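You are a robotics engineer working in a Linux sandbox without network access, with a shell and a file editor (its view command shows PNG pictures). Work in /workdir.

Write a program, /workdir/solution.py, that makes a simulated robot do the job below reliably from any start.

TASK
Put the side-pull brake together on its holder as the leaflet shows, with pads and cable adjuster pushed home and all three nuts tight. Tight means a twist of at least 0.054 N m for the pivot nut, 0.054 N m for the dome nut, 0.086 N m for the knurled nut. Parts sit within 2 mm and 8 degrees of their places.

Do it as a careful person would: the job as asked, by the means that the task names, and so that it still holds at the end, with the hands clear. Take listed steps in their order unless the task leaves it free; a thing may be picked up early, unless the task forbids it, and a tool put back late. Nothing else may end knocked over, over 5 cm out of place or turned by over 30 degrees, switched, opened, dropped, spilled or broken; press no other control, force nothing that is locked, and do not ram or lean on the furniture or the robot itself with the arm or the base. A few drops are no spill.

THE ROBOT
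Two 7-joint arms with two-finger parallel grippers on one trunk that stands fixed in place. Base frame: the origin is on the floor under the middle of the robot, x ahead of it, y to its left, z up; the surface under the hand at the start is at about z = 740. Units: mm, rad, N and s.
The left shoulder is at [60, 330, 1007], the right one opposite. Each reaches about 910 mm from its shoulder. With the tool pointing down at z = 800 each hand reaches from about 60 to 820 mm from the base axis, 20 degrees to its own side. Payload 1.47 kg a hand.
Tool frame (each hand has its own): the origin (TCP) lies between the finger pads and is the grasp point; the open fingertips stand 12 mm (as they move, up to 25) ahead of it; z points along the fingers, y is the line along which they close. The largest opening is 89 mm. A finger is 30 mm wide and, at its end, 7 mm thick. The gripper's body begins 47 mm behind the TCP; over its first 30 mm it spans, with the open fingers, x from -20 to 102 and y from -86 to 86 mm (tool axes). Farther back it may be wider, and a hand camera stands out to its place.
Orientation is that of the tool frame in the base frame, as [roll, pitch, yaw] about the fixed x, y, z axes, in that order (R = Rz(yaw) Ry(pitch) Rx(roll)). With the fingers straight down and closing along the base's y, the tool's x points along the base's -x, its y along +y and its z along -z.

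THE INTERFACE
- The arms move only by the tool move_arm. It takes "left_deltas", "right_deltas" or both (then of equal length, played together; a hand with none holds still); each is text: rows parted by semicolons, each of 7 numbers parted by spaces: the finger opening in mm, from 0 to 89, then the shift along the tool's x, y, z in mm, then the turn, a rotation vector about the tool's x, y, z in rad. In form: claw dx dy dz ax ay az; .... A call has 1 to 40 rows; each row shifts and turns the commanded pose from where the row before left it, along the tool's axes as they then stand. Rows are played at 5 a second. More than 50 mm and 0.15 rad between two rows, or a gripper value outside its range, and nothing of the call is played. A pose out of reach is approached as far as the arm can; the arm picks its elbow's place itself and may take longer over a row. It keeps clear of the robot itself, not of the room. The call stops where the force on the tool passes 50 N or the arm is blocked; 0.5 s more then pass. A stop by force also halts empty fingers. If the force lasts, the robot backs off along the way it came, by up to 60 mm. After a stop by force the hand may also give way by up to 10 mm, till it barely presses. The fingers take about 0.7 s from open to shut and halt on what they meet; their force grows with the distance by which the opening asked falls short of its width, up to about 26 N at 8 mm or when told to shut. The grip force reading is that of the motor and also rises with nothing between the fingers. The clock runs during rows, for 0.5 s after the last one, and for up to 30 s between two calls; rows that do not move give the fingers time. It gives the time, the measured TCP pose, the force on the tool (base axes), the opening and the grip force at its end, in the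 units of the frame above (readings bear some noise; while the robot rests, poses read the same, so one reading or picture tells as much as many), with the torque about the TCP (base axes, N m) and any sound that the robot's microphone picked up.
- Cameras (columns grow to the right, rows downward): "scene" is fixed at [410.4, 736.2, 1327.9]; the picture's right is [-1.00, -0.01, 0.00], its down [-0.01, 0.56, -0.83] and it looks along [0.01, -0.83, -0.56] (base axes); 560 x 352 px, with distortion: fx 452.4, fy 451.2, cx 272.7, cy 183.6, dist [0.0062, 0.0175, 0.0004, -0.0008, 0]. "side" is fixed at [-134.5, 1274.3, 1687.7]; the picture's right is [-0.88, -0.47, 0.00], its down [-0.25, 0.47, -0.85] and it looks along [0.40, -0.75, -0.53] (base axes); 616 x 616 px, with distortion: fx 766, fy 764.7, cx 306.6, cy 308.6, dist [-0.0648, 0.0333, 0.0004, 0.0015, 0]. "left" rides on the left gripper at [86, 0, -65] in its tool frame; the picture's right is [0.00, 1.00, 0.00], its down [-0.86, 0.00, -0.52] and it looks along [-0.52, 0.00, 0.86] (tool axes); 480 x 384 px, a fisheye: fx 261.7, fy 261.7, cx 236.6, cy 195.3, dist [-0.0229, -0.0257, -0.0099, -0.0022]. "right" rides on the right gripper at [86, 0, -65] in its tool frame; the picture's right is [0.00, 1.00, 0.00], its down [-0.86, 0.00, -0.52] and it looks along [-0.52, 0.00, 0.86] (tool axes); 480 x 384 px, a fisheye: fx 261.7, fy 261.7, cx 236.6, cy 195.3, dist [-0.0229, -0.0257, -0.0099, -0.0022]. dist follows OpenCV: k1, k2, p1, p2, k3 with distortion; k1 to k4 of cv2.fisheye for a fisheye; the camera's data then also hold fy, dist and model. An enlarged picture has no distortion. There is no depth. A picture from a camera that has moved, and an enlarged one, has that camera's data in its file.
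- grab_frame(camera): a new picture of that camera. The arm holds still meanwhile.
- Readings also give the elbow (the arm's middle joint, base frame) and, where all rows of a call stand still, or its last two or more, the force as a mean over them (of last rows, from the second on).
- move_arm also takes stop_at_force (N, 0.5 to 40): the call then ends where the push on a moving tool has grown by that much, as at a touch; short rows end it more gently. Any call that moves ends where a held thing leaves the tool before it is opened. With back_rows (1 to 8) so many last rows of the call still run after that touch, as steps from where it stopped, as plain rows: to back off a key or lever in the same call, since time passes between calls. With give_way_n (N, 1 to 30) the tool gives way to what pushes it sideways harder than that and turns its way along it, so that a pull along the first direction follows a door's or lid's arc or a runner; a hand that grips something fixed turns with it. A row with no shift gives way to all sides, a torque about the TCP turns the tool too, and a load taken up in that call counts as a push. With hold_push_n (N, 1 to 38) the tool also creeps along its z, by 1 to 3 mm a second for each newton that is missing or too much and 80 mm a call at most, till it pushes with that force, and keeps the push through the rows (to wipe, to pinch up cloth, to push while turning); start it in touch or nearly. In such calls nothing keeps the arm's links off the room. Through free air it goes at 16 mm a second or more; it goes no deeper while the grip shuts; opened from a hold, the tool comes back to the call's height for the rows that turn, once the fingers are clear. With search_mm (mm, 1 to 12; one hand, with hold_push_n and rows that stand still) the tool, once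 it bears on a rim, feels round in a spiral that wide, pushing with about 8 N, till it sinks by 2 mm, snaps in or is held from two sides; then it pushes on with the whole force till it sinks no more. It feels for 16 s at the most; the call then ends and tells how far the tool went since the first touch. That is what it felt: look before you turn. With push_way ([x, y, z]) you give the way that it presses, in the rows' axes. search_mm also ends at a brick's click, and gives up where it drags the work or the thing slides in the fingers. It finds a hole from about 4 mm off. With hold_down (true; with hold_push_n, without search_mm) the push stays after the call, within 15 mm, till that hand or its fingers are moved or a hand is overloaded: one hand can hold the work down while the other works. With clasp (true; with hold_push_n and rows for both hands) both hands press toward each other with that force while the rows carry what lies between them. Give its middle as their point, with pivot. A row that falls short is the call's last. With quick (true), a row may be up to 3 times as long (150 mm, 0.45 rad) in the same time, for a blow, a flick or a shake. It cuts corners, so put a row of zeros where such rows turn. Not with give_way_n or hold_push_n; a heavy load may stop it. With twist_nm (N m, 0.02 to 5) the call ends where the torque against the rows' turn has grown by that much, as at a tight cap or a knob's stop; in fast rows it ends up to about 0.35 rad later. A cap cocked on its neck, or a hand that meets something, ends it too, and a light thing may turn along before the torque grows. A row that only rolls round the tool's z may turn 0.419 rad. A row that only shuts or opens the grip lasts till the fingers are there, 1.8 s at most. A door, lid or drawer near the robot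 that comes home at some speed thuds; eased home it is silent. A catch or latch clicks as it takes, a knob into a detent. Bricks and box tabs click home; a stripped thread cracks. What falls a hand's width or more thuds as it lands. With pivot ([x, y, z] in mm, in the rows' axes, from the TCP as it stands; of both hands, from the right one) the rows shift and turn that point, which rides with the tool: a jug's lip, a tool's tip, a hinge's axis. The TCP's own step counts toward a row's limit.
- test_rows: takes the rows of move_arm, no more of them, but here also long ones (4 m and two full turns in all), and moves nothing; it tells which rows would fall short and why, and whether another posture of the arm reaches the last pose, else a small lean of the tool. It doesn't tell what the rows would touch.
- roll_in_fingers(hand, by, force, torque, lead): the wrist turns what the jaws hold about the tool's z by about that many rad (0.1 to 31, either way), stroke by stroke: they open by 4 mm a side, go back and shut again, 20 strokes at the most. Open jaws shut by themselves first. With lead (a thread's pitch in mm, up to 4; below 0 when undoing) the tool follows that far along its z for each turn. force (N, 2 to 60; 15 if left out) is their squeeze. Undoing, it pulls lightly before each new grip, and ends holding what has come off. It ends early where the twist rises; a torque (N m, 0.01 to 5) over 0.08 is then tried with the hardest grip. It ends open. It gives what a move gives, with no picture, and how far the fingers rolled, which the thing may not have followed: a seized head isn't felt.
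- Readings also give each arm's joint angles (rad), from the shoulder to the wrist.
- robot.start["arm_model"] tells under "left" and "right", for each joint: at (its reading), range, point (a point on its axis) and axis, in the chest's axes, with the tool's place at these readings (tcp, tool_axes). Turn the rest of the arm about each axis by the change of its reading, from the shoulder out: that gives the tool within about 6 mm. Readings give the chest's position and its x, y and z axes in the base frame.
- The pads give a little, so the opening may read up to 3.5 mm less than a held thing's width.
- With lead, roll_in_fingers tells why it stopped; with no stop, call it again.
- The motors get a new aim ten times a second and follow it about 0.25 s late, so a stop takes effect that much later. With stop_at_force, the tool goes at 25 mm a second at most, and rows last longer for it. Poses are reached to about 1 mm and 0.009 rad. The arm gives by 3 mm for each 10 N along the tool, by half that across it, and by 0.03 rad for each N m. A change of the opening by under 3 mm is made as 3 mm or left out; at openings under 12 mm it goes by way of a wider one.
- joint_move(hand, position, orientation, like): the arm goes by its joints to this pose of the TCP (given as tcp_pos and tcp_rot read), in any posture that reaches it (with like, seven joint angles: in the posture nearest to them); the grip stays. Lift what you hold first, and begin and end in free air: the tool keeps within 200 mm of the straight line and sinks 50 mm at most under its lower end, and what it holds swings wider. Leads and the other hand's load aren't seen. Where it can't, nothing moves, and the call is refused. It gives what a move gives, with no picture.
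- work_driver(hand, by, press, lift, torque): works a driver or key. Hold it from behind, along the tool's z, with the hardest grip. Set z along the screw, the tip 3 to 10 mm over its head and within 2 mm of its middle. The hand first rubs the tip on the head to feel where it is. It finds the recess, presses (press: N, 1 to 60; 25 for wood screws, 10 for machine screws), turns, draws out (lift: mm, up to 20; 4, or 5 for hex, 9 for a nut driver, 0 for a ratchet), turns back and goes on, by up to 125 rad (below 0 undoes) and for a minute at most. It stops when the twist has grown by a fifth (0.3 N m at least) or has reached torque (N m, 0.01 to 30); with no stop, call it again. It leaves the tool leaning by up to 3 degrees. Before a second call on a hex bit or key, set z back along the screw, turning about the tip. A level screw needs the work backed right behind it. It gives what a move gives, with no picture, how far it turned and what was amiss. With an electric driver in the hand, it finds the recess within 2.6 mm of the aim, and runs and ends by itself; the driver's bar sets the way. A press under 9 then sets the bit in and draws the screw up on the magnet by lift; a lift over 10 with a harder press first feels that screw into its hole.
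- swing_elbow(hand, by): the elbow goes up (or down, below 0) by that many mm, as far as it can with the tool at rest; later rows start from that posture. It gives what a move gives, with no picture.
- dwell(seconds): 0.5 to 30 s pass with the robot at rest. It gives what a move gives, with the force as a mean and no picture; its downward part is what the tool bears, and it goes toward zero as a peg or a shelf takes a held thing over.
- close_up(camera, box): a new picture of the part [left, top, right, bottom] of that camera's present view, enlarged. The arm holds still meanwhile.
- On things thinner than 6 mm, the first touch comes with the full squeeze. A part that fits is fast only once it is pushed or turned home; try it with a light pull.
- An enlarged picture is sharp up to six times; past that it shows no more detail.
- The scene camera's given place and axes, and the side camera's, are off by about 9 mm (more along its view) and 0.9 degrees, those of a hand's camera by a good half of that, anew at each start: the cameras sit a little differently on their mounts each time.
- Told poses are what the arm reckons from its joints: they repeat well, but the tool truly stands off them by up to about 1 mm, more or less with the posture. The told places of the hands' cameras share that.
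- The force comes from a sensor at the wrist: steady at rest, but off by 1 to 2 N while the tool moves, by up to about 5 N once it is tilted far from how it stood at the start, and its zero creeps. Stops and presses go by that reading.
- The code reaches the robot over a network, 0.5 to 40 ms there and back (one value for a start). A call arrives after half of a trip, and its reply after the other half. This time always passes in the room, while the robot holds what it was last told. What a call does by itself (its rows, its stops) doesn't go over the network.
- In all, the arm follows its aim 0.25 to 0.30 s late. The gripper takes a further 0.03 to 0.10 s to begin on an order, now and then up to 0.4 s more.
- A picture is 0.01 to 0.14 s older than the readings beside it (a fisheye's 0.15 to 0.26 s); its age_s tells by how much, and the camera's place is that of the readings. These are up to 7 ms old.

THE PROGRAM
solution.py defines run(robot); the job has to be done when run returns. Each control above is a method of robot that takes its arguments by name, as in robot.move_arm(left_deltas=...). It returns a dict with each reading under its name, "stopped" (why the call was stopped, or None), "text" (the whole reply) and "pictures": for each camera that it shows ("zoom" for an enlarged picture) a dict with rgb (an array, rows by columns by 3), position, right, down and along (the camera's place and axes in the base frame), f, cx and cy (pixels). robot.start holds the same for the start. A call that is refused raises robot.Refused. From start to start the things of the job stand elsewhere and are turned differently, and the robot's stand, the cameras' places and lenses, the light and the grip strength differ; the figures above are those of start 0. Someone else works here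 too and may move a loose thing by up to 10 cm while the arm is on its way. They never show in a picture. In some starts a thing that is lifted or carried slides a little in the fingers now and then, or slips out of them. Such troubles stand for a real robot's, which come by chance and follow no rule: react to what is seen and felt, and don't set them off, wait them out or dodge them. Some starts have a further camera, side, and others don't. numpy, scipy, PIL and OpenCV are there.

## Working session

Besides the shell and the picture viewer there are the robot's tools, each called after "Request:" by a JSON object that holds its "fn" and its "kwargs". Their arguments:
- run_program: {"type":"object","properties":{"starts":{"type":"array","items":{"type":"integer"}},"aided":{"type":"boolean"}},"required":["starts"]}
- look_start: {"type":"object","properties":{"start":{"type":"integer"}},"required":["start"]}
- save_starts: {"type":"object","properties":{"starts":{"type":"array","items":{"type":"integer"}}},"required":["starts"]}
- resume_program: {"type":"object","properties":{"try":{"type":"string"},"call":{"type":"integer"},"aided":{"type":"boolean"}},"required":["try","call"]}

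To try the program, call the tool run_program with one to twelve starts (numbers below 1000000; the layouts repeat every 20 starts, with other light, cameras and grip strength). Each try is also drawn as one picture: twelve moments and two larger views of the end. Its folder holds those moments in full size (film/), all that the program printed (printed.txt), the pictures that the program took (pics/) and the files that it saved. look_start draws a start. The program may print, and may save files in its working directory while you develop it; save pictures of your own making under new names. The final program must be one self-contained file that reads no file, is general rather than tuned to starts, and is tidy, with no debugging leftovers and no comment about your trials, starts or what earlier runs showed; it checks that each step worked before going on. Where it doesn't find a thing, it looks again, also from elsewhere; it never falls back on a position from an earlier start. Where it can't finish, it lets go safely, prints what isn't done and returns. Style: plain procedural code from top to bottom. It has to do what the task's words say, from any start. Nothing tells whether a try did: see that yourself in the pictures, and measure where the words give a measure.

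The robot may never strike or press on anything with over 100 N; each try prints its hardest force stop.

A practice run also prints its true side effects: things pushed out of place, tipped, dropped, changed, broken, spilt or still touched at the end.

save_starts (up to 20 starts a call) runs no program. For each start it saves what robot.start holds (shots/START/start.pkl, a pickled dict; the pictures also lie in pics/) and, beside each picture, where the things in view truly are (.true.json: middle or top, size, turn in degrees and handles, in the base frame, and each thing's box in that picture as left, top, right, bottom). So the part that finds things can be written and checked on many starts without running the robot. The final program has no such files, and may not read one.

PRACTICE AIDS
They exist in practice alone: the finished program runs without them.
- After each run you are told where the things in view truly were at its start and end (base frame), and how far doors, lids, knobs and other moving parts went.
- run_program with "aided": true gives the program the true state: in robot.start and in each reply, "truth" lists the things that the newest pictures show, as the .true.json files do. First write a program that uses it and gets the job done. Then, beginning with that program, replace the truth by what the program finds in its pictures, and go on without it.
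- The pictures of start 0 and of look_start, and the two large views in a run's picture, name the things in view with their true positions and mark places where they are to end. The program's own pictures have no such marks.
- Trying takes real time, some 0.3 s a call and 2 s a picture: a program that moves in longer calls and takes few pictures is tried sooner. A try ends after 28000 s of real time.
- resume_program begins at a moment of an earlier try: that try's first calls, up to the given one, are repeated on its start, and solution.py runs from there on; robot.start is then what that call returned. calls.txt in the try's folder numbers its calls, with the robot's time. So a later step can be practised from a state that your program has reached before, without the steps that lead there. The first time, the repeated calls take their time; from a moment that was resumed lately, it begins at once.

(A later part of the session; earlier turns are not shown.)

```bash
cd /workdir && ls && wc -l src/* devhooks.py exp.py dev.py mock.py && cat src/a_geom.py src/b_fit.py
```

```text
D3.pkl
build.sh
collect.py
dev.py
devhooks.py
exp.py
lib0.py
m0.txt
m1.txt
m_holder.py
m_holder2.py
m_holder3.py
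m_red.py
m_silver.py
m_small.py
m_small2.py
m_stand.py
mock.py
mont.py
pics
runs
shots
solution.py
src
src_bak_0130
start0
t1.py
t10.py
t11.py
t12.py
t13.py
t14.py
t2.py
t3.py
t4.py
t5.py
t6.py
t7.py
t8.py
t9.py
tr.py
tri.py
   144 src/a_geom.py
   138 src/b_fit.py
   207 src/c_models.py
   166 src/d_motion.py
   155 src/e_look.py
   323 src/f_find.py
   224 src/g_plan.py
   338 src/h_work.py
   178 src/i_job.py
    43 devhooks.py
    24 exp.py
   104 dev.py
    66 mock.py
  2110 total
from types import SimpleNamespace

import numpy as np
import cv2
from scipy.interpolate import CubicSpline
from scipy.spatial.transform import Rotation

X, Y, Z = np.eye(3)


# ---------------------------------------------------------------- frames

def unit(v):
    v = np.asarray(v, float)
    return v / np.maximum(np.linalg.norm(v, axis=-1, keepdims=True), 1e-12)


def frame(p=(0, 0, 0), R=None):
    T = np.eye(4)
    T[:3, 3] = p
    if R is not None:
        T[:3, :3] = R
    return T


def shift(x=0.0, y=0.0, z=0.0):
    return frame((x, y, z))


def turn(axis, angle=1.0):
    return frame(R=cv2.Rodrigues(np.asarray(axis, float) * angle)[0])


def nudge(v):
    """The frame of a shift v[:3] and a rotation vector v[3:]."""
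    return frame(v[:3], cv2.Rodrigues(np.array(v[3:6], float))[0])


def inv(T):
    return frame(-T[:3, :3].T @ T[:3, 3], T[:3, :3].T)


def apply(T, points):
    return np.asarray(points, float) @ T[:3, :3].T + T[:3, 3]


def rotvec(T):
    return Rotation.from_matrix(T[:3, :3]).as_rotvec()


def wrap(angle):
    return (angle + np.pi) % (2 * np.pi) - np.pi


def heading(v):
    return np.arctan2(v[1], v[0])


def tilt(T):
    return np.arccos(np.clip(T[2, 2], -1, 1))


def swing(a, b):
    """The shortest rotation that takes direction a to direction b."""
    a, b = unit(a), unit(b)
    axis = np.cross(a, b)
    if np.linalg.norm(axis) < 1e-9:
        axis = np.cross(a, X if abs(a[0]) < 0.9 else Y)
    return turn(unit(axis), np.arccos(np.clip(a @ b, -1, 1)))


# ---------------------------------------------------------------- shapes
# A shape is a list of lofts; a loft is an array of rings (rings x corners x 3) with convex bands between them.

def lathe(profile, T=np.eye(4), n=24, phase=0.0):
    """A body of revolution about the z axis of T from (radius, height) pairs; n = 6 gives a hexagon."""
    a = phase + np.arange(n) * 2 * np.pi / n
    grow = 1.0 if n < 12 else 2 / (1 + np.cos(np.pi / n))
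    return apply(T, [np.c_[grow * r * np.cos(a), grow * r * np.sin(a), np.full(n, z)] for r, z in profile])


def post(x, y, r, z0, z1, n=24):
    return lathe([(r, z0), (r, z1)], shift(x, y), n)


def prism(outline, z0, z1, T=np.eye(4)):
    return apply(T, [np.c_[outline, np.full(len(outline), z)] for z in (z0, z1)])


def box(x0, x1, y0, y1, z0, z1):
    return prism([(x0, y0), (x1, y0), (x1, y1), (x0, y1)], z0, z1)


def tube(knots, bands=10, n=12):
    """A bent bar of oval section through knots (x, y, z, half width, half height)."""
    spline = CubicSpline(np.linspace(0, 1, len(knots)), np.array(knots, float))
    s = np.linspace(0, 1, bands + 1)
    k, along = spline(s), unit(spline(s, 1)[:, :3])
    side = unit(np.cross(Z, along))
    up = np.cross(along, side)
    a = np.arange(n)[None, :, None] * 2 * np.pi / n
    return k[:, None, :3] + (side * k[:, 3:4])[:, None] * np.cos(a) + (up * k[:, 4:5])[:, None] * np.sin(a)


def placed(T, shape):
    return [apply(T, loft) for loft in shape]


def mesh(shape, holes=()):
    """Edges (ends and the normals of both faces) and convex blocks of a shape; holes are rims (frame, radius)."""
    edges, blocks = [], []
    for rings in shape:
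        nxt = np.roll(rings, -1, 1)
        middle = rings.mean(1, keepdims=True)
        flat = unit(np.cross(rings - middle, nxt - middle).sum(1, keepdims=True))
        way = np.sign(((middle[-1] - middle[0]) * flat.mean(0)).sum())
        flat = way * flat
        side = way * unit(np.cross(nxt[1:] - rings[:-1], rings[1:] - nxt[:-1]))
        ones = np.ones((1, rings.shape[1], 1))
        below, above = np.concatenate([-flat[:1] * ones, side]), np.concatenate([side, flat[-1:] * ones])
        edges.append(np.stack([rings[:-1], rings[1:], np.roll(side, 1, 1), side], 2).reshape(-1, 4, 3))
        edges.append(np.stack([rings, nxt, below, above], 2).reshape(-1, 4, 3))
        for k in range(len(side)):
            normals = np.concatenate([side[k], -flat[k], flat[k + 1]])
            reach = (normals @ rings[k:k + 2].reshape(-1, 3).T).max(1)
            blocks.append(np.c_[normals, reach][np.arange(26) % len(normals)])
    for T, radius in holes:
        rim = lathe([(radius, 0)], T)[0]
        up = np.tile(T[:3, 2], (len(rim), 1))
        edges.append(np.stack([rim, np.roll(rim, -1, 0), up, np.zeros_like(up)], 1))
    return {"shape": shape, "edges": np.concatenate(edges), "blocks": np.array(blocks, np.float32)}


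def hidden(points, eye, blocks, slack=0.15):
    """Which points are behind one of the convex blocks, as seen from eye."""
    if len(points) == 0:
        return np.zeros(0, bool)
    normals = blocks[..., :3]
    room = (blocks[..., 3] - slack - normals @ eye.astype(np.float32))[..., None]
    rate = normals @ (points - eye).T.astype(np.float32)
    t = room / np.where(np.abs(rate) < 1e-6, np.float32(1e-6), rate)
    enter = np.where(rate < 0, t, 0).max(1)
    leave = np.where(rate >= 0, t, 1).min(1)
    return (enter < np.minimum(leave, 1)).any(0)


# ---------------------------------------------------------------- fitting shapes to pictures
# A view is a dict: rgb, f, cx, cy and cam, the camera's frame (x right, y down, z along) in the base frame.

def project(view, points):
    """Pixels of points that are given in the camera's frame."""
    return points[..., :2] / np.maximum(points[..., 2:], 1.0) * view["f"] + (view["cx"], view["cy"])


def pixels(view, points):
    return project(view, apply(inv(view["cam"]), points))


def on_level(view, uv, z):
    """Where the rays through pixels uv meet the level plane at height z."""
    uv = np.asarray(uv, float)
    rays = np.concatenate([(uv - (view["cx"], view["cy"])) / view["f"], np.ones(uv.shape[:-1] + (1,))], -1)
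    rays = rays @ view["cam"][:3, :3].T
    eye = view["cam"][:3, 3]
    return eye + rays * ((z - eye[2]) / np.minimum(rays[..., 2:], -1e-3))


def tones(view):
    """The picture in lightness and two colour channels, with the dark range stretched."""
    if "tones" not in view:
        c = cv2.GaussianBlur(np.log(view["rgb"].astype(np.float32) + 25), (0, 0), 0.9)
        mix = np.array([[0.33, 0.34, 0.33], [1.0, -1.0, 0.0], [0.4, 0.4, -0.8]], np.float32)
        view["tones"] = c @ mix.T
    return view["tones"]


def outline(view, model, T, covers=(), spacing=5.0):
    """Points on the visible edges of a model whose frame in the camera's frame is T.

    Returns their places on the model, their pixels, the edges' normals in the picture (outward on the
    silhouette), which of them are on the silhouette, and (edge index, share of its length).
    """
    edges = model["edges"]
    eye = inv(T)[:3, 3]
    sight = unit(eye - edges[:, :2].mean(1))
    f1, f2 = (edges[:, 2] * sight).sum(1), (edges[:, 3] * sight).sum(1)
    sharp = (edges[:, 2] * edges[:, 3]).sum(1) < 0.6
    rim = f1 * f2 < 0
    index = np.flatnonzero(rim | (sharp & (np.maximum(f1, f2) > 0.15)))
    ends = project(view, apply(T, edges[index, :2]))
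    length = np.linalg.norm(ends[:, 1] - ends[:, 0], axis=1)
    total = np.cumsum(np.minimum(length, 2000))
    marks = np.arange(spacing / 2, total[-1], spacing)
    k = np.searchsorted(total, marks)
    share = 1 - (total[k] - marks) / np.minimum(length[k], 2000)
    e = edges[index[k]]
    points = e[:, 0] + (e[:, 1] - e[:, 0]) * share[:, None]
    seen = apply(T, points)
    uv = project(view, seen)
    h, w = view["rgb"].shape[:2]
    keep = (uv[:, 0] > 4) & (uv[:, 0] < w - 5) & (uv[:, 1] > 4) & (uv[:, 1] < h - 5) & (seen[:, 2] > 20)
    keep[keep] = ~hidden(points[keep], eye, model["blocks"])
    for cover, C in covers:
        keep[keep] = ~hidden(apply(inv(C), seen[keep]), inv(C)[:3, 3], cover["blocks"], cover.get("slack", 0.15))
    normal = unit(ends[k, 1] - ends[k, 0])[:, ::-1] * (1, -1)
    outward = project(view, apply(T, points + 0.1 * (e[:, 2] + e[:, 3]))) - uv
    normal *= np.where((normal * outward).sum(1) < 0, -1, 1)[:, None]
    return points[keep], uv[keep], normal[keep], rim[index[k]][keep], (index[k][keep], share[keep])


def profiles(image, uv, normal, reach):
    """The image along each normal, from -reach to +reach pixels."""
    steps = np.arange(-reach, reach + 1)
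    total = 0
    for aside in (-1.5, 0, 1.5):
        at = (uv + aside * normal[:, ::-1] * (1, -1))[:, None] + normal[:, None] * steps[:, None]
        total = total + cv2.remap(image, at.astype(np.float32), None, cv2.INTER_LINEAR, borderMode=cv2.BORDER_REPLICATE)
    return total / 3


def find_edges(view, uv, normal, reach):
    """For each point, how far along its normal the best edge lies, and how clear it is (0 to 1)."""
    line = profiles(tones(view), uv, normal, reach + 2)
    slope = np.linalg.norm(line[:, 2:] - line[:, :-2], axis=2) / 2
    mid = slope[:, 1:-1]
    peak = (mid >= slope[:, :-2]) & (mid > slope[:, 2:])
    steps = np.arange(-reach, reach + 1)
    clear = mid ** 2 / (mid ** 2 + 0.03 ** 2)
    k = (peak * clear * mid ** 0.3 * np.exp(-1.2 * (steps / reach) ** 2)).argmax(1)
    i = np.arange(len(k))
    a, b, c = slope[i, k], slope[i, k + 1], slope[i, k + 2]
    fine = np.clip((a - c) / np.minimum(2 * (a - 2 * b + c), -1e-9), -0.5, 0.5)
    return steps[k] + fine, (clear * peak)[i, k]


def find_borders(share, uv, normal, reach):
    """As find_edges, for where a map of shares falls from high inside to low outside."""
    line = profiles(share, uv, normal, reach + 4)
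    fall = sum(line[:, 4 - k:line.shape[1] - 4 - k] - line[:, 4 + k:line.shape[1] - 4 + k] for k in (1, 2, 3, 4)) / 4
    steps = np.arange(-reach, reach + 1)
    k = (fall * np.exp(-0.5 * (steps / reach) ** 2)).argmax(1)
    return steps[k], np.clip(1.5 * fall[np.arange(len(k)), k], 0, 1)


def fit(sights, start, spread, reaches=(12, 8, 5, 3, 3), spacing=5.0, colour=None):
    """Adjusts parameters until the models' edges lie on the pictures' edges.

    sights(q) lists (view, model, the model's frame in the camera's frame, covers). spread is how far each
    parameter may be from start. With colour, silhouettes are laid on the borders of that map of the views.
    Returns the parameters and the share of the edges that were found.
    """
    q, spread = np.array(start, float), np.array(spread, float)
    quality = 0.0
    for reach in reaches:
        found = []
        for view, model, T, covers in sights(q):
            points, uv, normal, rim = outline(view, model, T, covers, spacing)[:4]
            if len(uv) == 0:
                offset = clear = np.zeros(0)
            elif colour:
                offset, clear = find_borders(view[colour], uv, normal, reach)
                clear = clear * rim
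            else:
                offset, clear = find_edges(view, uv, normal, reach)
            found.append((points, normal, (uv * normal).sum(1) + offset, clear))
        clear = np.concatenate([f[3] for f in found])
        if len(clear) < 12:
            return q, 0.0

        def misses(p):
            return np.concatenate([(project(s[0], apply(s[2], f[0])) * f[1]).sum(1) - f[2]
                                   for s, f in zip(sights(p), found)])

        miss = misses(q)
        J = np.stack([(misses(q + 1e-4 * spread * d) - miss) * 1e4 for d in np.eye(len(q))], 1)
        step = np.zeros(len(q))
        for width in (0.6 * reach, 0.4 * reach, 0.25 * reach, 0.25 * reach):
            weight = 0.1 * clear / (1 + ((miss + J @ step) / width) ** 2) ** 2
            step = -np.linalg.solve((J.T * weight) @ J + np.eye(len(q)), (J.T * weight) @ miss + (q - start) / spread)
        q = q + step * spread
        quality = float(np.mean(clear * np.exp(-0.5 * ((miss + J @ step) / 1.2) ** 2)))
    return q, quality
```

```bash
cd /workdir && cat src/c_models.py src/d_motion.py
```

```text
# ---------------------------------------------------------------- the things of the job
# Site frame: its origin is where the pivot bolt's axis meets the board's top, x points from the rim block to the
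# bolt, z up. A part's frame has its origin under the middle of its hole and stands as the site frame does once
# the part is fitted. All in mm.

PLATE_TOP, BOLT_TOP, SHOE_TOP, STUD_TOP, BOARD_THICK = 18.0, 60.0, 18.0, 17.0, 9.0
PLATE = (-75, 47, -62, 74)
BOARD = (-180, 100, -245, 245)
STUD = (-4.3, 56.5)
SHOE_X, SHOE_BACK = -52.2, 23.8
ALONG_X = turn(Y, np.pi / 2)
BARREL = shift(36.0, 56.5, 2.8) @ ALONG_X
PEGS = {"first brass washer": (-15, 125), "nylon washer": (-15, 170), "second brass washer": (-15, 215),
        "cable washer": (-75, 125), "dome nut": (-75, 170), "pivot nut": (-75, 215), "return spring": (60, 140)}
PEG_TOP = 8.0
TIGHT = {"nut": 0.054, "dome": 0.054, "knurled": 0.086}
CRADLE = shift(-140.5, 215, 6.5)
ROUND = ("spacer", "brass", "nylon", "steel", "knurled")
NUTS = ("nut", "dome", "knurled")
WASHERS = ("brass", "nylon", "steel")
ARMS = ("red", "silver")
PUSHED = ("pad", "adjuster")


def holder_shape():
    """The plate, the pivot bolt, the arms' rests, the rim block with its foot, the shoes' stops, the spring's pins."""
    x0, x1, y0, y1 = PLATE
    plate = np.array([box(x0 + bevel, x1 - bevel, y0 + bevel, y1 - bevel, z, z)[0]
                      for bevel, z in ((2.2, 0), (0, 2.2), (0, 16.55), (1.45, PLATE_TOP))])
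    shape = [plate, lathe([(2.9, PLATE_TOP), (2.9, 58.95), (2.0, BOLT_TOP)]),
             post(-0.55, 42.15, 3.55, PLATE_TOP, 33.9), post(27.5, 34.1, 3.55, PLATE_TOP, 41.9),
             box(-59.8, -44.3, -9, 9, 19, 43.1), box(-60.15, -44.1, -17.05, 17.05, PLATE_TOP, 19)]
    for s in (-1, 1):
        shape.append(lathe([(2.2, PLATE_TOP), (2.2, 23.7), (1.8, 24.6)], shift(-52.1, s * 30.05), 16))
        shape.append(lathe([(1.8, PLATE_TOP), (1.8, 30), (1.4, 31)], shift(-26.15, s * 16.5), 16))
    return shape


def rack_shape():
    """The pegs, stands and sockets on the board."""
    shape = [post(x, y, 4.5 if "nut" in name else 6, 0, PEG_TOP, 12) for name, (x, y) in PEGS.items()]
    for x, y, top, lever in ((65, -185.5, 16, (-0.5, 42.2)), (-66, -185.5, 24, (27.5, 34.2))):
        shape += [post(x, y, 7.5, 0, top, 12), post(x, y, 2.5, top, top + 4, 12),
                  post(x + lever[0], y + lever[1], 3.5, 0, top, 12)]
    for y in (95, 150):
        shape.append(box(-151, -129, y - 11.5, y + 11.5, 0, 8))
    return shape + [box(-140.5, -127.5, y, y + 2.5, 0, 3.5) for y in (206, 221.5)]


def shoe_shape(s, top):
    """The pad's shoe with the lug and nut behind it; s is the side of the rim that it is on."""
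    shape = [box(SHOE_X - 8.1, SHOE_X + 8.1, *sorted((s * SHOE_BACK, s * 26)), top - 34, top),
             box(-60, -43.3, *sorted((s * 26, s * 30.3)), -0.6, 6.5),
             lathe([(4.1, 30.3), (4.1, 34.6)], shift(SHOE_X, 0, 3) @ turn(X, -s * np.pi / 2), 6, np.pi / 6)]
    for k in (-1, 1):
        wall = [(8.2, SHOE_BACK), (6.7, 17.55), (4.7, 17.55), (6.15, SHOE_BACK)]
        shape.append(prism([(SHOE_X + k * x, s * y) for x, y in wall], top - 34, top))
    return shape


def ring(radius, height, hole, bevel=0.0, n=24):
    profile = [(radius, 0), (radius, height)]
    if bevel:
        profile = [(radius - bevel, 0), (radius, 1.45 * bevel), (radius, height - 1.45 * bevel), (radius - bevel, height)]
    return mesh([lathe(profile, n=n)], [(shift(z=height), hole), (turn(X, np.pi), hole)])


BOW = np.array([(-1.5, 5.1, 3, 6.5, 3.0), (-7.6, 19.4, 3, 6.5, 2.95), (-20.3, 31.0, 3, 5.8, 2.7),
                (-35.3, 32.4, 3, 5.0, 2.4), (-45.8, 28.1, 3, 4.0, 2.6)])
RED_BARS = [BOW * (1, -1, 1, 1, 1), np.array([(-0.2, 5.2, 3, 6.45, 2.85), (1.65, 21.3, 3, 6.05, 2.85),
                                              (0.35, 36.8, 3, 5.65, 2.6), (-3.4, 54, 3, 5.4, 2.6)])]
SILVER_BARS = [BOW, np.array([(3.3, 2.8, 3, 6.6, 3.0), (17.9, 16.4, 3, 6.05, 2.9), (27.1, 33.8, 3, 5.7, 2.6),
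                              (30.2, 52, 2.8, 5.2, 2.65)])]
WIRE = np.array([(x, y, 3, 0.8, 0.8) for x, y in ((2.7, 6.9), (8.6, 12.6), (11, 19.4), (7.9, 26.2), (1.6, 27.9),
                                                   (-5.8, 25.1), (-14.5, 21.9), (-22.5, 21), (-30.8, 21))])
HUB, HUB_HOLES = post(0, 0, 8.95, 0.1, 5.8), [(shift(z=5.8), 3.3), (turn(X, np.pi), 3.3)]

HOLDER = mesh(holder_shape())
RACK = mesh(rack_shape())
SLAB = mesh([box(*BOARD, -BOARD_THICK, -1.5)])
LEAFLET = mesh([prism([(0, 0), (193, 0), (147, 265)], -210, 210, turn(X, np.pi / 2))])
RED = [HUB, post(*STUD, 7.5, 0.1, 6), tube(RED_BARS[0]), tube(RED_BARS[1], 6)]
SILVER = [HUB, lathe([(6.75, -12), (6.75, 0)], BARREL), tube(SILVER_BARS[0]), tube(SILVER_BARS[1], 6)]
MODELS = {
    "holder": HOLDER,
    "spacer": ring(8.95, 8, 3.5, 0.3),
    "spring": mesh([post(0, 0, 7.9, 0, 6), tube(WIRE, 12, 6), tube(WIRE * (1, -1, 1, 1, 1), 12, 6)],
                   [(shift(z=6), 3.5), (turn(X, np.pi), 3.5)]),
    "brass": ring(8.25, 2, 3.4),
    "nylon": ring(8.4, 2, 3.3),
    "steel": ring(7.35, 2, 3.3),
    "red": mesh(RED + [lathe([(2.95, 6), (2.95, 15.9), (2.0, STUD_TOP)], shift(*STUD), 16)]
                + shoe_shape(-1, SHOE_TOP), HUB_HOLES),
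    "silver": mesh(SILVER + shoe_shape(1, SHOE_TOP - 8),
                   HUB_HOLES + [(BARREL, 3.7), (BARREL @ shift(z=-12) @ turn(X, np.pi), 3.7)]),
    "nut": ring(5.8, 5, 3.25, n=6),
    "dome": mesh([lathe([(5.8, 0), (5.8, 5)], n=6),
                  lathe([(4.7, 5), (4.7, 6.3), (4.3, 8.1), (3.3, 9.6), (1.8, 10.65), (0.3, 11)], n=16)],
                 [(turn(X, np.pi), 3.25)]),
    "knurled": ring(7.9, 8, 3.3, 0.55),
    "pad": mesh([box(-6.5, 0.5, -4.5, 4.5, 0, 42), prism([(0.5, -4.5), (6.5, -6), (6.5, 6), (0.5, 4.5)], 0, 42)]),
    "adjuster": mesh([lathe([(6.45, 0), (6.45, 13)], ALONG_X), lathe([(2, -17.8), (2.8, -16.9), (2.8, 0)], ALONG_X, 16)]),
}
MODELS["pad"]["edges"] = mesh([prism([(-6.5, -4.5), (0.5, -4.5), (6.5, -6), (6.5, 6), (0.5, 4.5), (-6.5, 4.5)], 0, 42)])["edges"]
COLOURS = {"spacer": "black", "spring": "black", "nut": "black", "pad": "black", "red": "red", "brass": "brass",
           "knurled": "brass", "adjuster": "brass", "nylon": "grey", "steel": "grey", "silver": "grey", "dome": "grey"}
for kind, model in MODELS.items():
    model["points"] = np.concatenate([loft.reshape(-1, 3) for loft in model["shape"]])
    model["middle"] = (model["points"].min(0) + model["points"].max(0)) / 2
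    model["radius"] = np.linalg.norm(model["points"] - model["middle"], axis=1).max()
    model["painted"] = {"red": RED, "spring": model["shape"][:1]}.get(kind, model["shape"])


def resting_turns(kind, upset=False):
    """The ways in which a part may lie; with upset, the rarer ones."""
    def spin(T, span, step):
        return [turn(Z, np.radians(a)) @ T for a in np.arange(0, span, step)]

    upright, side = np.eye(4), turn(X, np.pi / 2)
    if kind in ARMS:
        rings = ((62, 12), (95, 14), (128, 12), (158, 7), (180, 1)) if upset else ((0, 1), (15, 6), (30, 12))
        return [T for lean, n in rings for a in np.arange(n) * 2 * np.pi / n
                for T in spin(turn((np.cos(a), np.sin(a), 0), np.radians(lean)), 360, 15)]
    if kind == "pad":
        return (spin(upright, 360, 10) + spin(side @ turn(Z, -0.115), 360, 10)
                + spin(turn(Y, np.pi / 2), 180, 10) + spin(turn(Y, -np.pi / 2), 180, 10))
    if kind == "spring":
        return spin(upright, 360, 15)
    if kind == "adjuster":
        return [ALONG_X] + spin(upright, 360, 10)
    lying = spin(side, 360 if kind == "dome" else 180, 15) + spin(turn(X, 0.8), 360, 30)
    return lying + (spin(upright, 60, 15) if kind in ("nut", "dome") else [upright])


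def floor_at(points):
    """The height of the table, the board or the holder's plate under points."""
    level = np.full(points.shape[:-1], -BOARD_THICK)
    for T, (x0, x1, y0, y1), top in ((np.eye(4), BOARD, 0), (world.holder.pose, PLATE, PLATE_TOP)):
        x, y = np.moveaxis((points[..., :2] - T[:2, 3]) @ T[:2, :2], -1, 0)
        level = np.where((x >= x0) & (x <= x1) & (y >= y0) & (y <= y1), top, level)
    return level


def leaflet_at(points, margin):
    """The height of the leaflet's stand, grown by a margin, under points; till it is seen it counts as endless."""
    T = shift(BOARD[1] + 32) if world.leaflet is None else world.leaflet
    x, y = np.moveaxis((points[..., :2] - T[:2, 3]) @ T[:2, :2], -1, 0)
    within = (np.abs(y) < 214 + margin) | (world.leaflet is None)
    return np.where(within, np.minimum((x + margin) * 1.8, 265 + margin), -90) - BOARD_THICK


# ---------------------------------------------------------------- the hand

DOWN = frame(R=np.diag([-1.0, 1.0, -1.0]))
LENS = frame((86.5, 0, -65), np.c_[Y, unit((-0.8557, 0, -0.5175)), unit((-0.5175, 0, 0.8557))])


def tip(opening):
    """How far the fingertips stand ahead of the TCP."""
    return -30.4 + np.sqrt(55.0 ** 2 - (opening / 2 - 8.7) ** 2)


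def finger_model(opening):
    """Both fingers with their pads, in the tool's frame."""
    shape = []
    for half, end, near, far in ((15.5, tip(opening), 2.2, 7.25), (14.65, tip(opening) - 1.05, 0.15, 2.2)):
        corner = [(half - 2.2 + 2.2 * np.cos(a), end - 2.2 + 2.2 * np.sin(a)) for a in (0, np.pi / 4, np.pi / 2)]
        plate = [(half, end - 38)] + corner + [(-x, z) for x, z in corner[::-1]] + [(-half, end - 38)]
        shape += [prism(plate, s * (opening / 2 + near), s * (opening / 2 + far), turn(X, np.pi / 2)) for s in (-1, 1)]
    return mesh(shape)


def knuckle_model(opening):
    """Blocks that hold the linkage behind the fingertips and the gripper's body."""
    shape = [box(-40, 24, -60, 60, -90, -45)]
    for s in (-1, 1):
        shape.append(box(-13, 13, *sorted((s * (opening / 2 + 7), s * (opening / 2 + 16))), -40, tip(opening) - 11))
        shape.append(box(-17, 17, *sorted((s * (opening / 2 - 1), s * (opening / 2 + 42))), -60, tip(opening) - 27))
    return mesh(shape)


def hand_boxes(opening):
    """The room that the hand takes: middles and half sizes of boxes in the tool's frame."""
    w, t = opening / 2, tip(opening)
    spans = [(-20, 22, -58, 58, -75, -46), (-42, 42, -62, 62, -260, -75), (40, 106, -19, 19, -125, -48)]
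    for s in (-1, 1):
        for x, near, far, z0, z1 in ((15.3, 0, 7.3, t - 13, t), (15.3, 0, 13, t - 30, t - 13),
                                     (15.3, 0, 22, t - 45, t - 30), (17, 0, 42, -62, t - 45)):
            spans.append((-x, x, *sorted((s * (w + near), s * (w + far))), z0, z1))
    spans = np.array(spans, float).reshape(-1, 3, 2)
    return spans.mean(2), np.diff(spans, axis=2)[..., 0] / 2


def hand_points(opening):
    """Points on the edges and the front faces of the hand, in the tool's frame."""
    points = []
    for middle, half in zip(*hand_boxes(opening)):
        n = np.ceil(2 * half / (3.0 if half[1] < 7 else 9.0)).astype(int) + 1
        grid = np.stack(np.meshgrid(*[np.linspace(-1, 1, k) for k in n]), -1).reshape(-1, 3)
        on_edge = (np.abs(grid) > 0.999).sum(1) >= 2
        points.append(middle + half * grid[on_edge | (grid[:, 2] > 0.999) | (np.abs(grid[:, 0]) > 0.999)])
    return np.concatenate(points)


OPEN_HAND = hand_points(89)


# ---------------------------------------------------------------- moving

class Trouble(Exception):
    """A step did not go as planned; it is looked at again and retried."""


world = SimpleNamespace(robot=None, reply=None, hands=[], holder=None, leaflet=None, parts=[], busy=None)
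HOVER = 32.0
SIDE_STIFFNESS = 6.7


def note(*words):
    print(*words)


def new_hand(name):
    side = 1 if name == "left" else -1
    hand = SimpleNamespace(name=name, side=side, lens=np.eye(4), mount=LENS, bias=np.eye(4), site=None,
                           opening=89.0, held=None, board=None, fisheye=world.reply["pictures"][name])
    hand.aim = tool(hand)
    return hand


def read(hand, what):
    return world.reply[f"{hand.name}_{what}"]


def told_tool(hand):
    return frame(read(hand, "tcp_pos"), Rotation.from_euler("xyz", read(hand, "tcp_rot")).as_matrix())


def tool(hand):
    """Where the tool is, in the same reckoning as the hand's camera."""
    T = told_tool(hand)
    return frame(T[:3, 3] + hand.bias[:3, 3], hand.bias[:3, :3] @ T[:3, :3])


def width(hand):
    return read(hand, "gripper_width")


def force(hand):
    return np.array(read(hand, "ft_force"))


def stance(position, yaw, way=-Z):
    """A tool frame: turned by yaw from the pose with the camera toward the robot, then leaned to point along way."""
    return shift(*position) @ swing(-Z, way) @ turn(Z, yaw) @ DOWN


def yaw_of(hand, T):
    """The yaw of a tool frame, counted within the range that this hand's wrist can go through."""
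    yaw = heading(-(swing(T[:3, 2], -Z) @ T)[:3, 0])
    return hand.side * (2.5 + wrap(hand.side * yaw - 2.5))


def line(hand, start, goal, step, swivel):
    """Frames from start to goal, at most step mm and swivel rad apart."""
    yaws = yaw_of(hand, start), yaw_of(hand, goal)
    lean = np.arccos(np.clip(start[:3, 2] @ goal[:3, 2], -1, 1))
    n = int(np.ceil(max(np.linalg.norm(goal[:3, 3] - start[:3, 3]) / step,
                        (abs(yaws[1] - yaws[0]) + lean) / swivel) - 1e-6))
    return [stance(start[:3, 3] + s * (goal[:3, 3] - start[:3, 3]), yaws[0] + s * (yaws[1] - yaws[0]),
                   start[:3, 2] + s * (goal[:3, 2] - start[:3, 2])) for s in np.arange(1, n + 1) / n]


def as_rows(hand, frames, openings):
    """The rows that lead through frames, and the commanded pose after each."""
    rows, aims, aim = [], [], hand.aim
    for T, opening in zip(frames, openings):
        step = inv(aim) @ T
        row = np.r_[step[:3, 3].round(1), rotvec(step).round(3)]
        aim = aim @ nudge(row)
        rows.append(" ".join(f"{v:.3f}" for v in (opening, *row)))
        aims.append(aim)
    return rows, aims


def path(hand, goals, step, swivel):
    frames = [hand.aim]
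    for goal in goals:
        frames += line(hand, frames[-1], goal, step, swivel)
    return frames[1:]


def reachable(hand, goals):
    frames = path(hand, goals, 400, 0.8) or [hand.aim]
    rows, _ = as_rows(hand, frames, [hand.opening] * len(frames))
    try:
        reply = world.robot.test_rows(**{f"{hand.name}_deltas": ";".join(rows)})
    except world.robot.Refused:
        return False
    return "every row is in reach" in reply["text"]


def play(hand, frames, openings=None, **options):
    """Plays frames; returns why the arm stopped early, or None."""
    openings = openings or [hand.opening] * len(frames)
    for first in range(0, len(frames), 40):
        rows, aims = as_rows(hand, frames[first:first + 40], openings[first:first + 40])
        start = hand.aim
        try:
            world.reply = world.robot.move_arm(**{f"{hand.name}_deltas": ";".join(rows)}, **options)
        except world.robot.Refused as refusal:
            raise Trouble(f"a move was refused: {refusal}")
        stopped, now = world.reply["stopped"], tool(hand)
        hand.aim = aims[-1]
        miss, load = now[:3, 3] - hand.aim[:3, 3], np.linalg.norm(force(hand))
        if stopped and "stop_at_force" in options and np.abs(rotvec(inv(start) @ hand.aim)).max() < 0.02:
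            way = unit(hand.aim[:3, 3] - start[:3, 3])
            hand.aim = shift(*way * (miss @ way)) @ hand.aim
        elif stopped:
            hand.aim = now
        elif np.linalg.norm(miss) + 130 * np.linalg.norm(rotvec(inv(now) @ hand.aim)) > 9 + load:
            hand.aim = now
            return "the arm fell short"
        elif load < 2.5 and len(set(rows)) > 1:
            hand.aim = hand.aim @ nudge(0.3 * np.r_[(inv(hand.aim) @ now)[:3, 3], rotvec(inv(hand.aim) @ now)])
        if stopped:
            return stopped
    return None


def move(hand, *goals, step=40.0):
    """Goes through goals in free air and comes to rest."""
    frames = path(hand, goals, step, 0.14)
    stopped = play(hand, frames + frames[-1:] * 2)
    if stopped:
        raise Trouble(stopped)


def set_fingers(hand, opening):
    hand.opening = float(np.clip(opening, 0, 89))
    play(hand, [hand.aim] * 2)


def raised(T, dz):
    return shift(z=dz) @ T


def clear_of_leaflet(hand, T):
    points = apply(inv(hand.site) @ T, OPEN_HAND)
    return (points[:, 2] > leaflet_at(points, 12)).all()


def route(hand, start, goal):
    """Goals that lead from start up, over everything on the table and down to goal."""
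    for level in hand.site[2, 3] + np.array([140, 220, 300]):
        ends = [raised(T, max(level - T[2, 3], 0)) for T in (start, goal)]
        if all(clear_of_leaflet(hand, T) for T in line(hand, *ends, 40, 0.3)):
            break
    return ends + [goal]


def park(hand):
    """Takes a hand up and off to its own side."""
    move(hand, raised(hand.aim, max(940 - hand.aim[2, 3], 0)), stance((330, hand.side * 470, 1000), hand.side))


def take_turn(hand):
    """Gives the room over the board to one hand."""
    if world.busy not in (None, hand):
        park(world.busy)
    world.busy = hand
```

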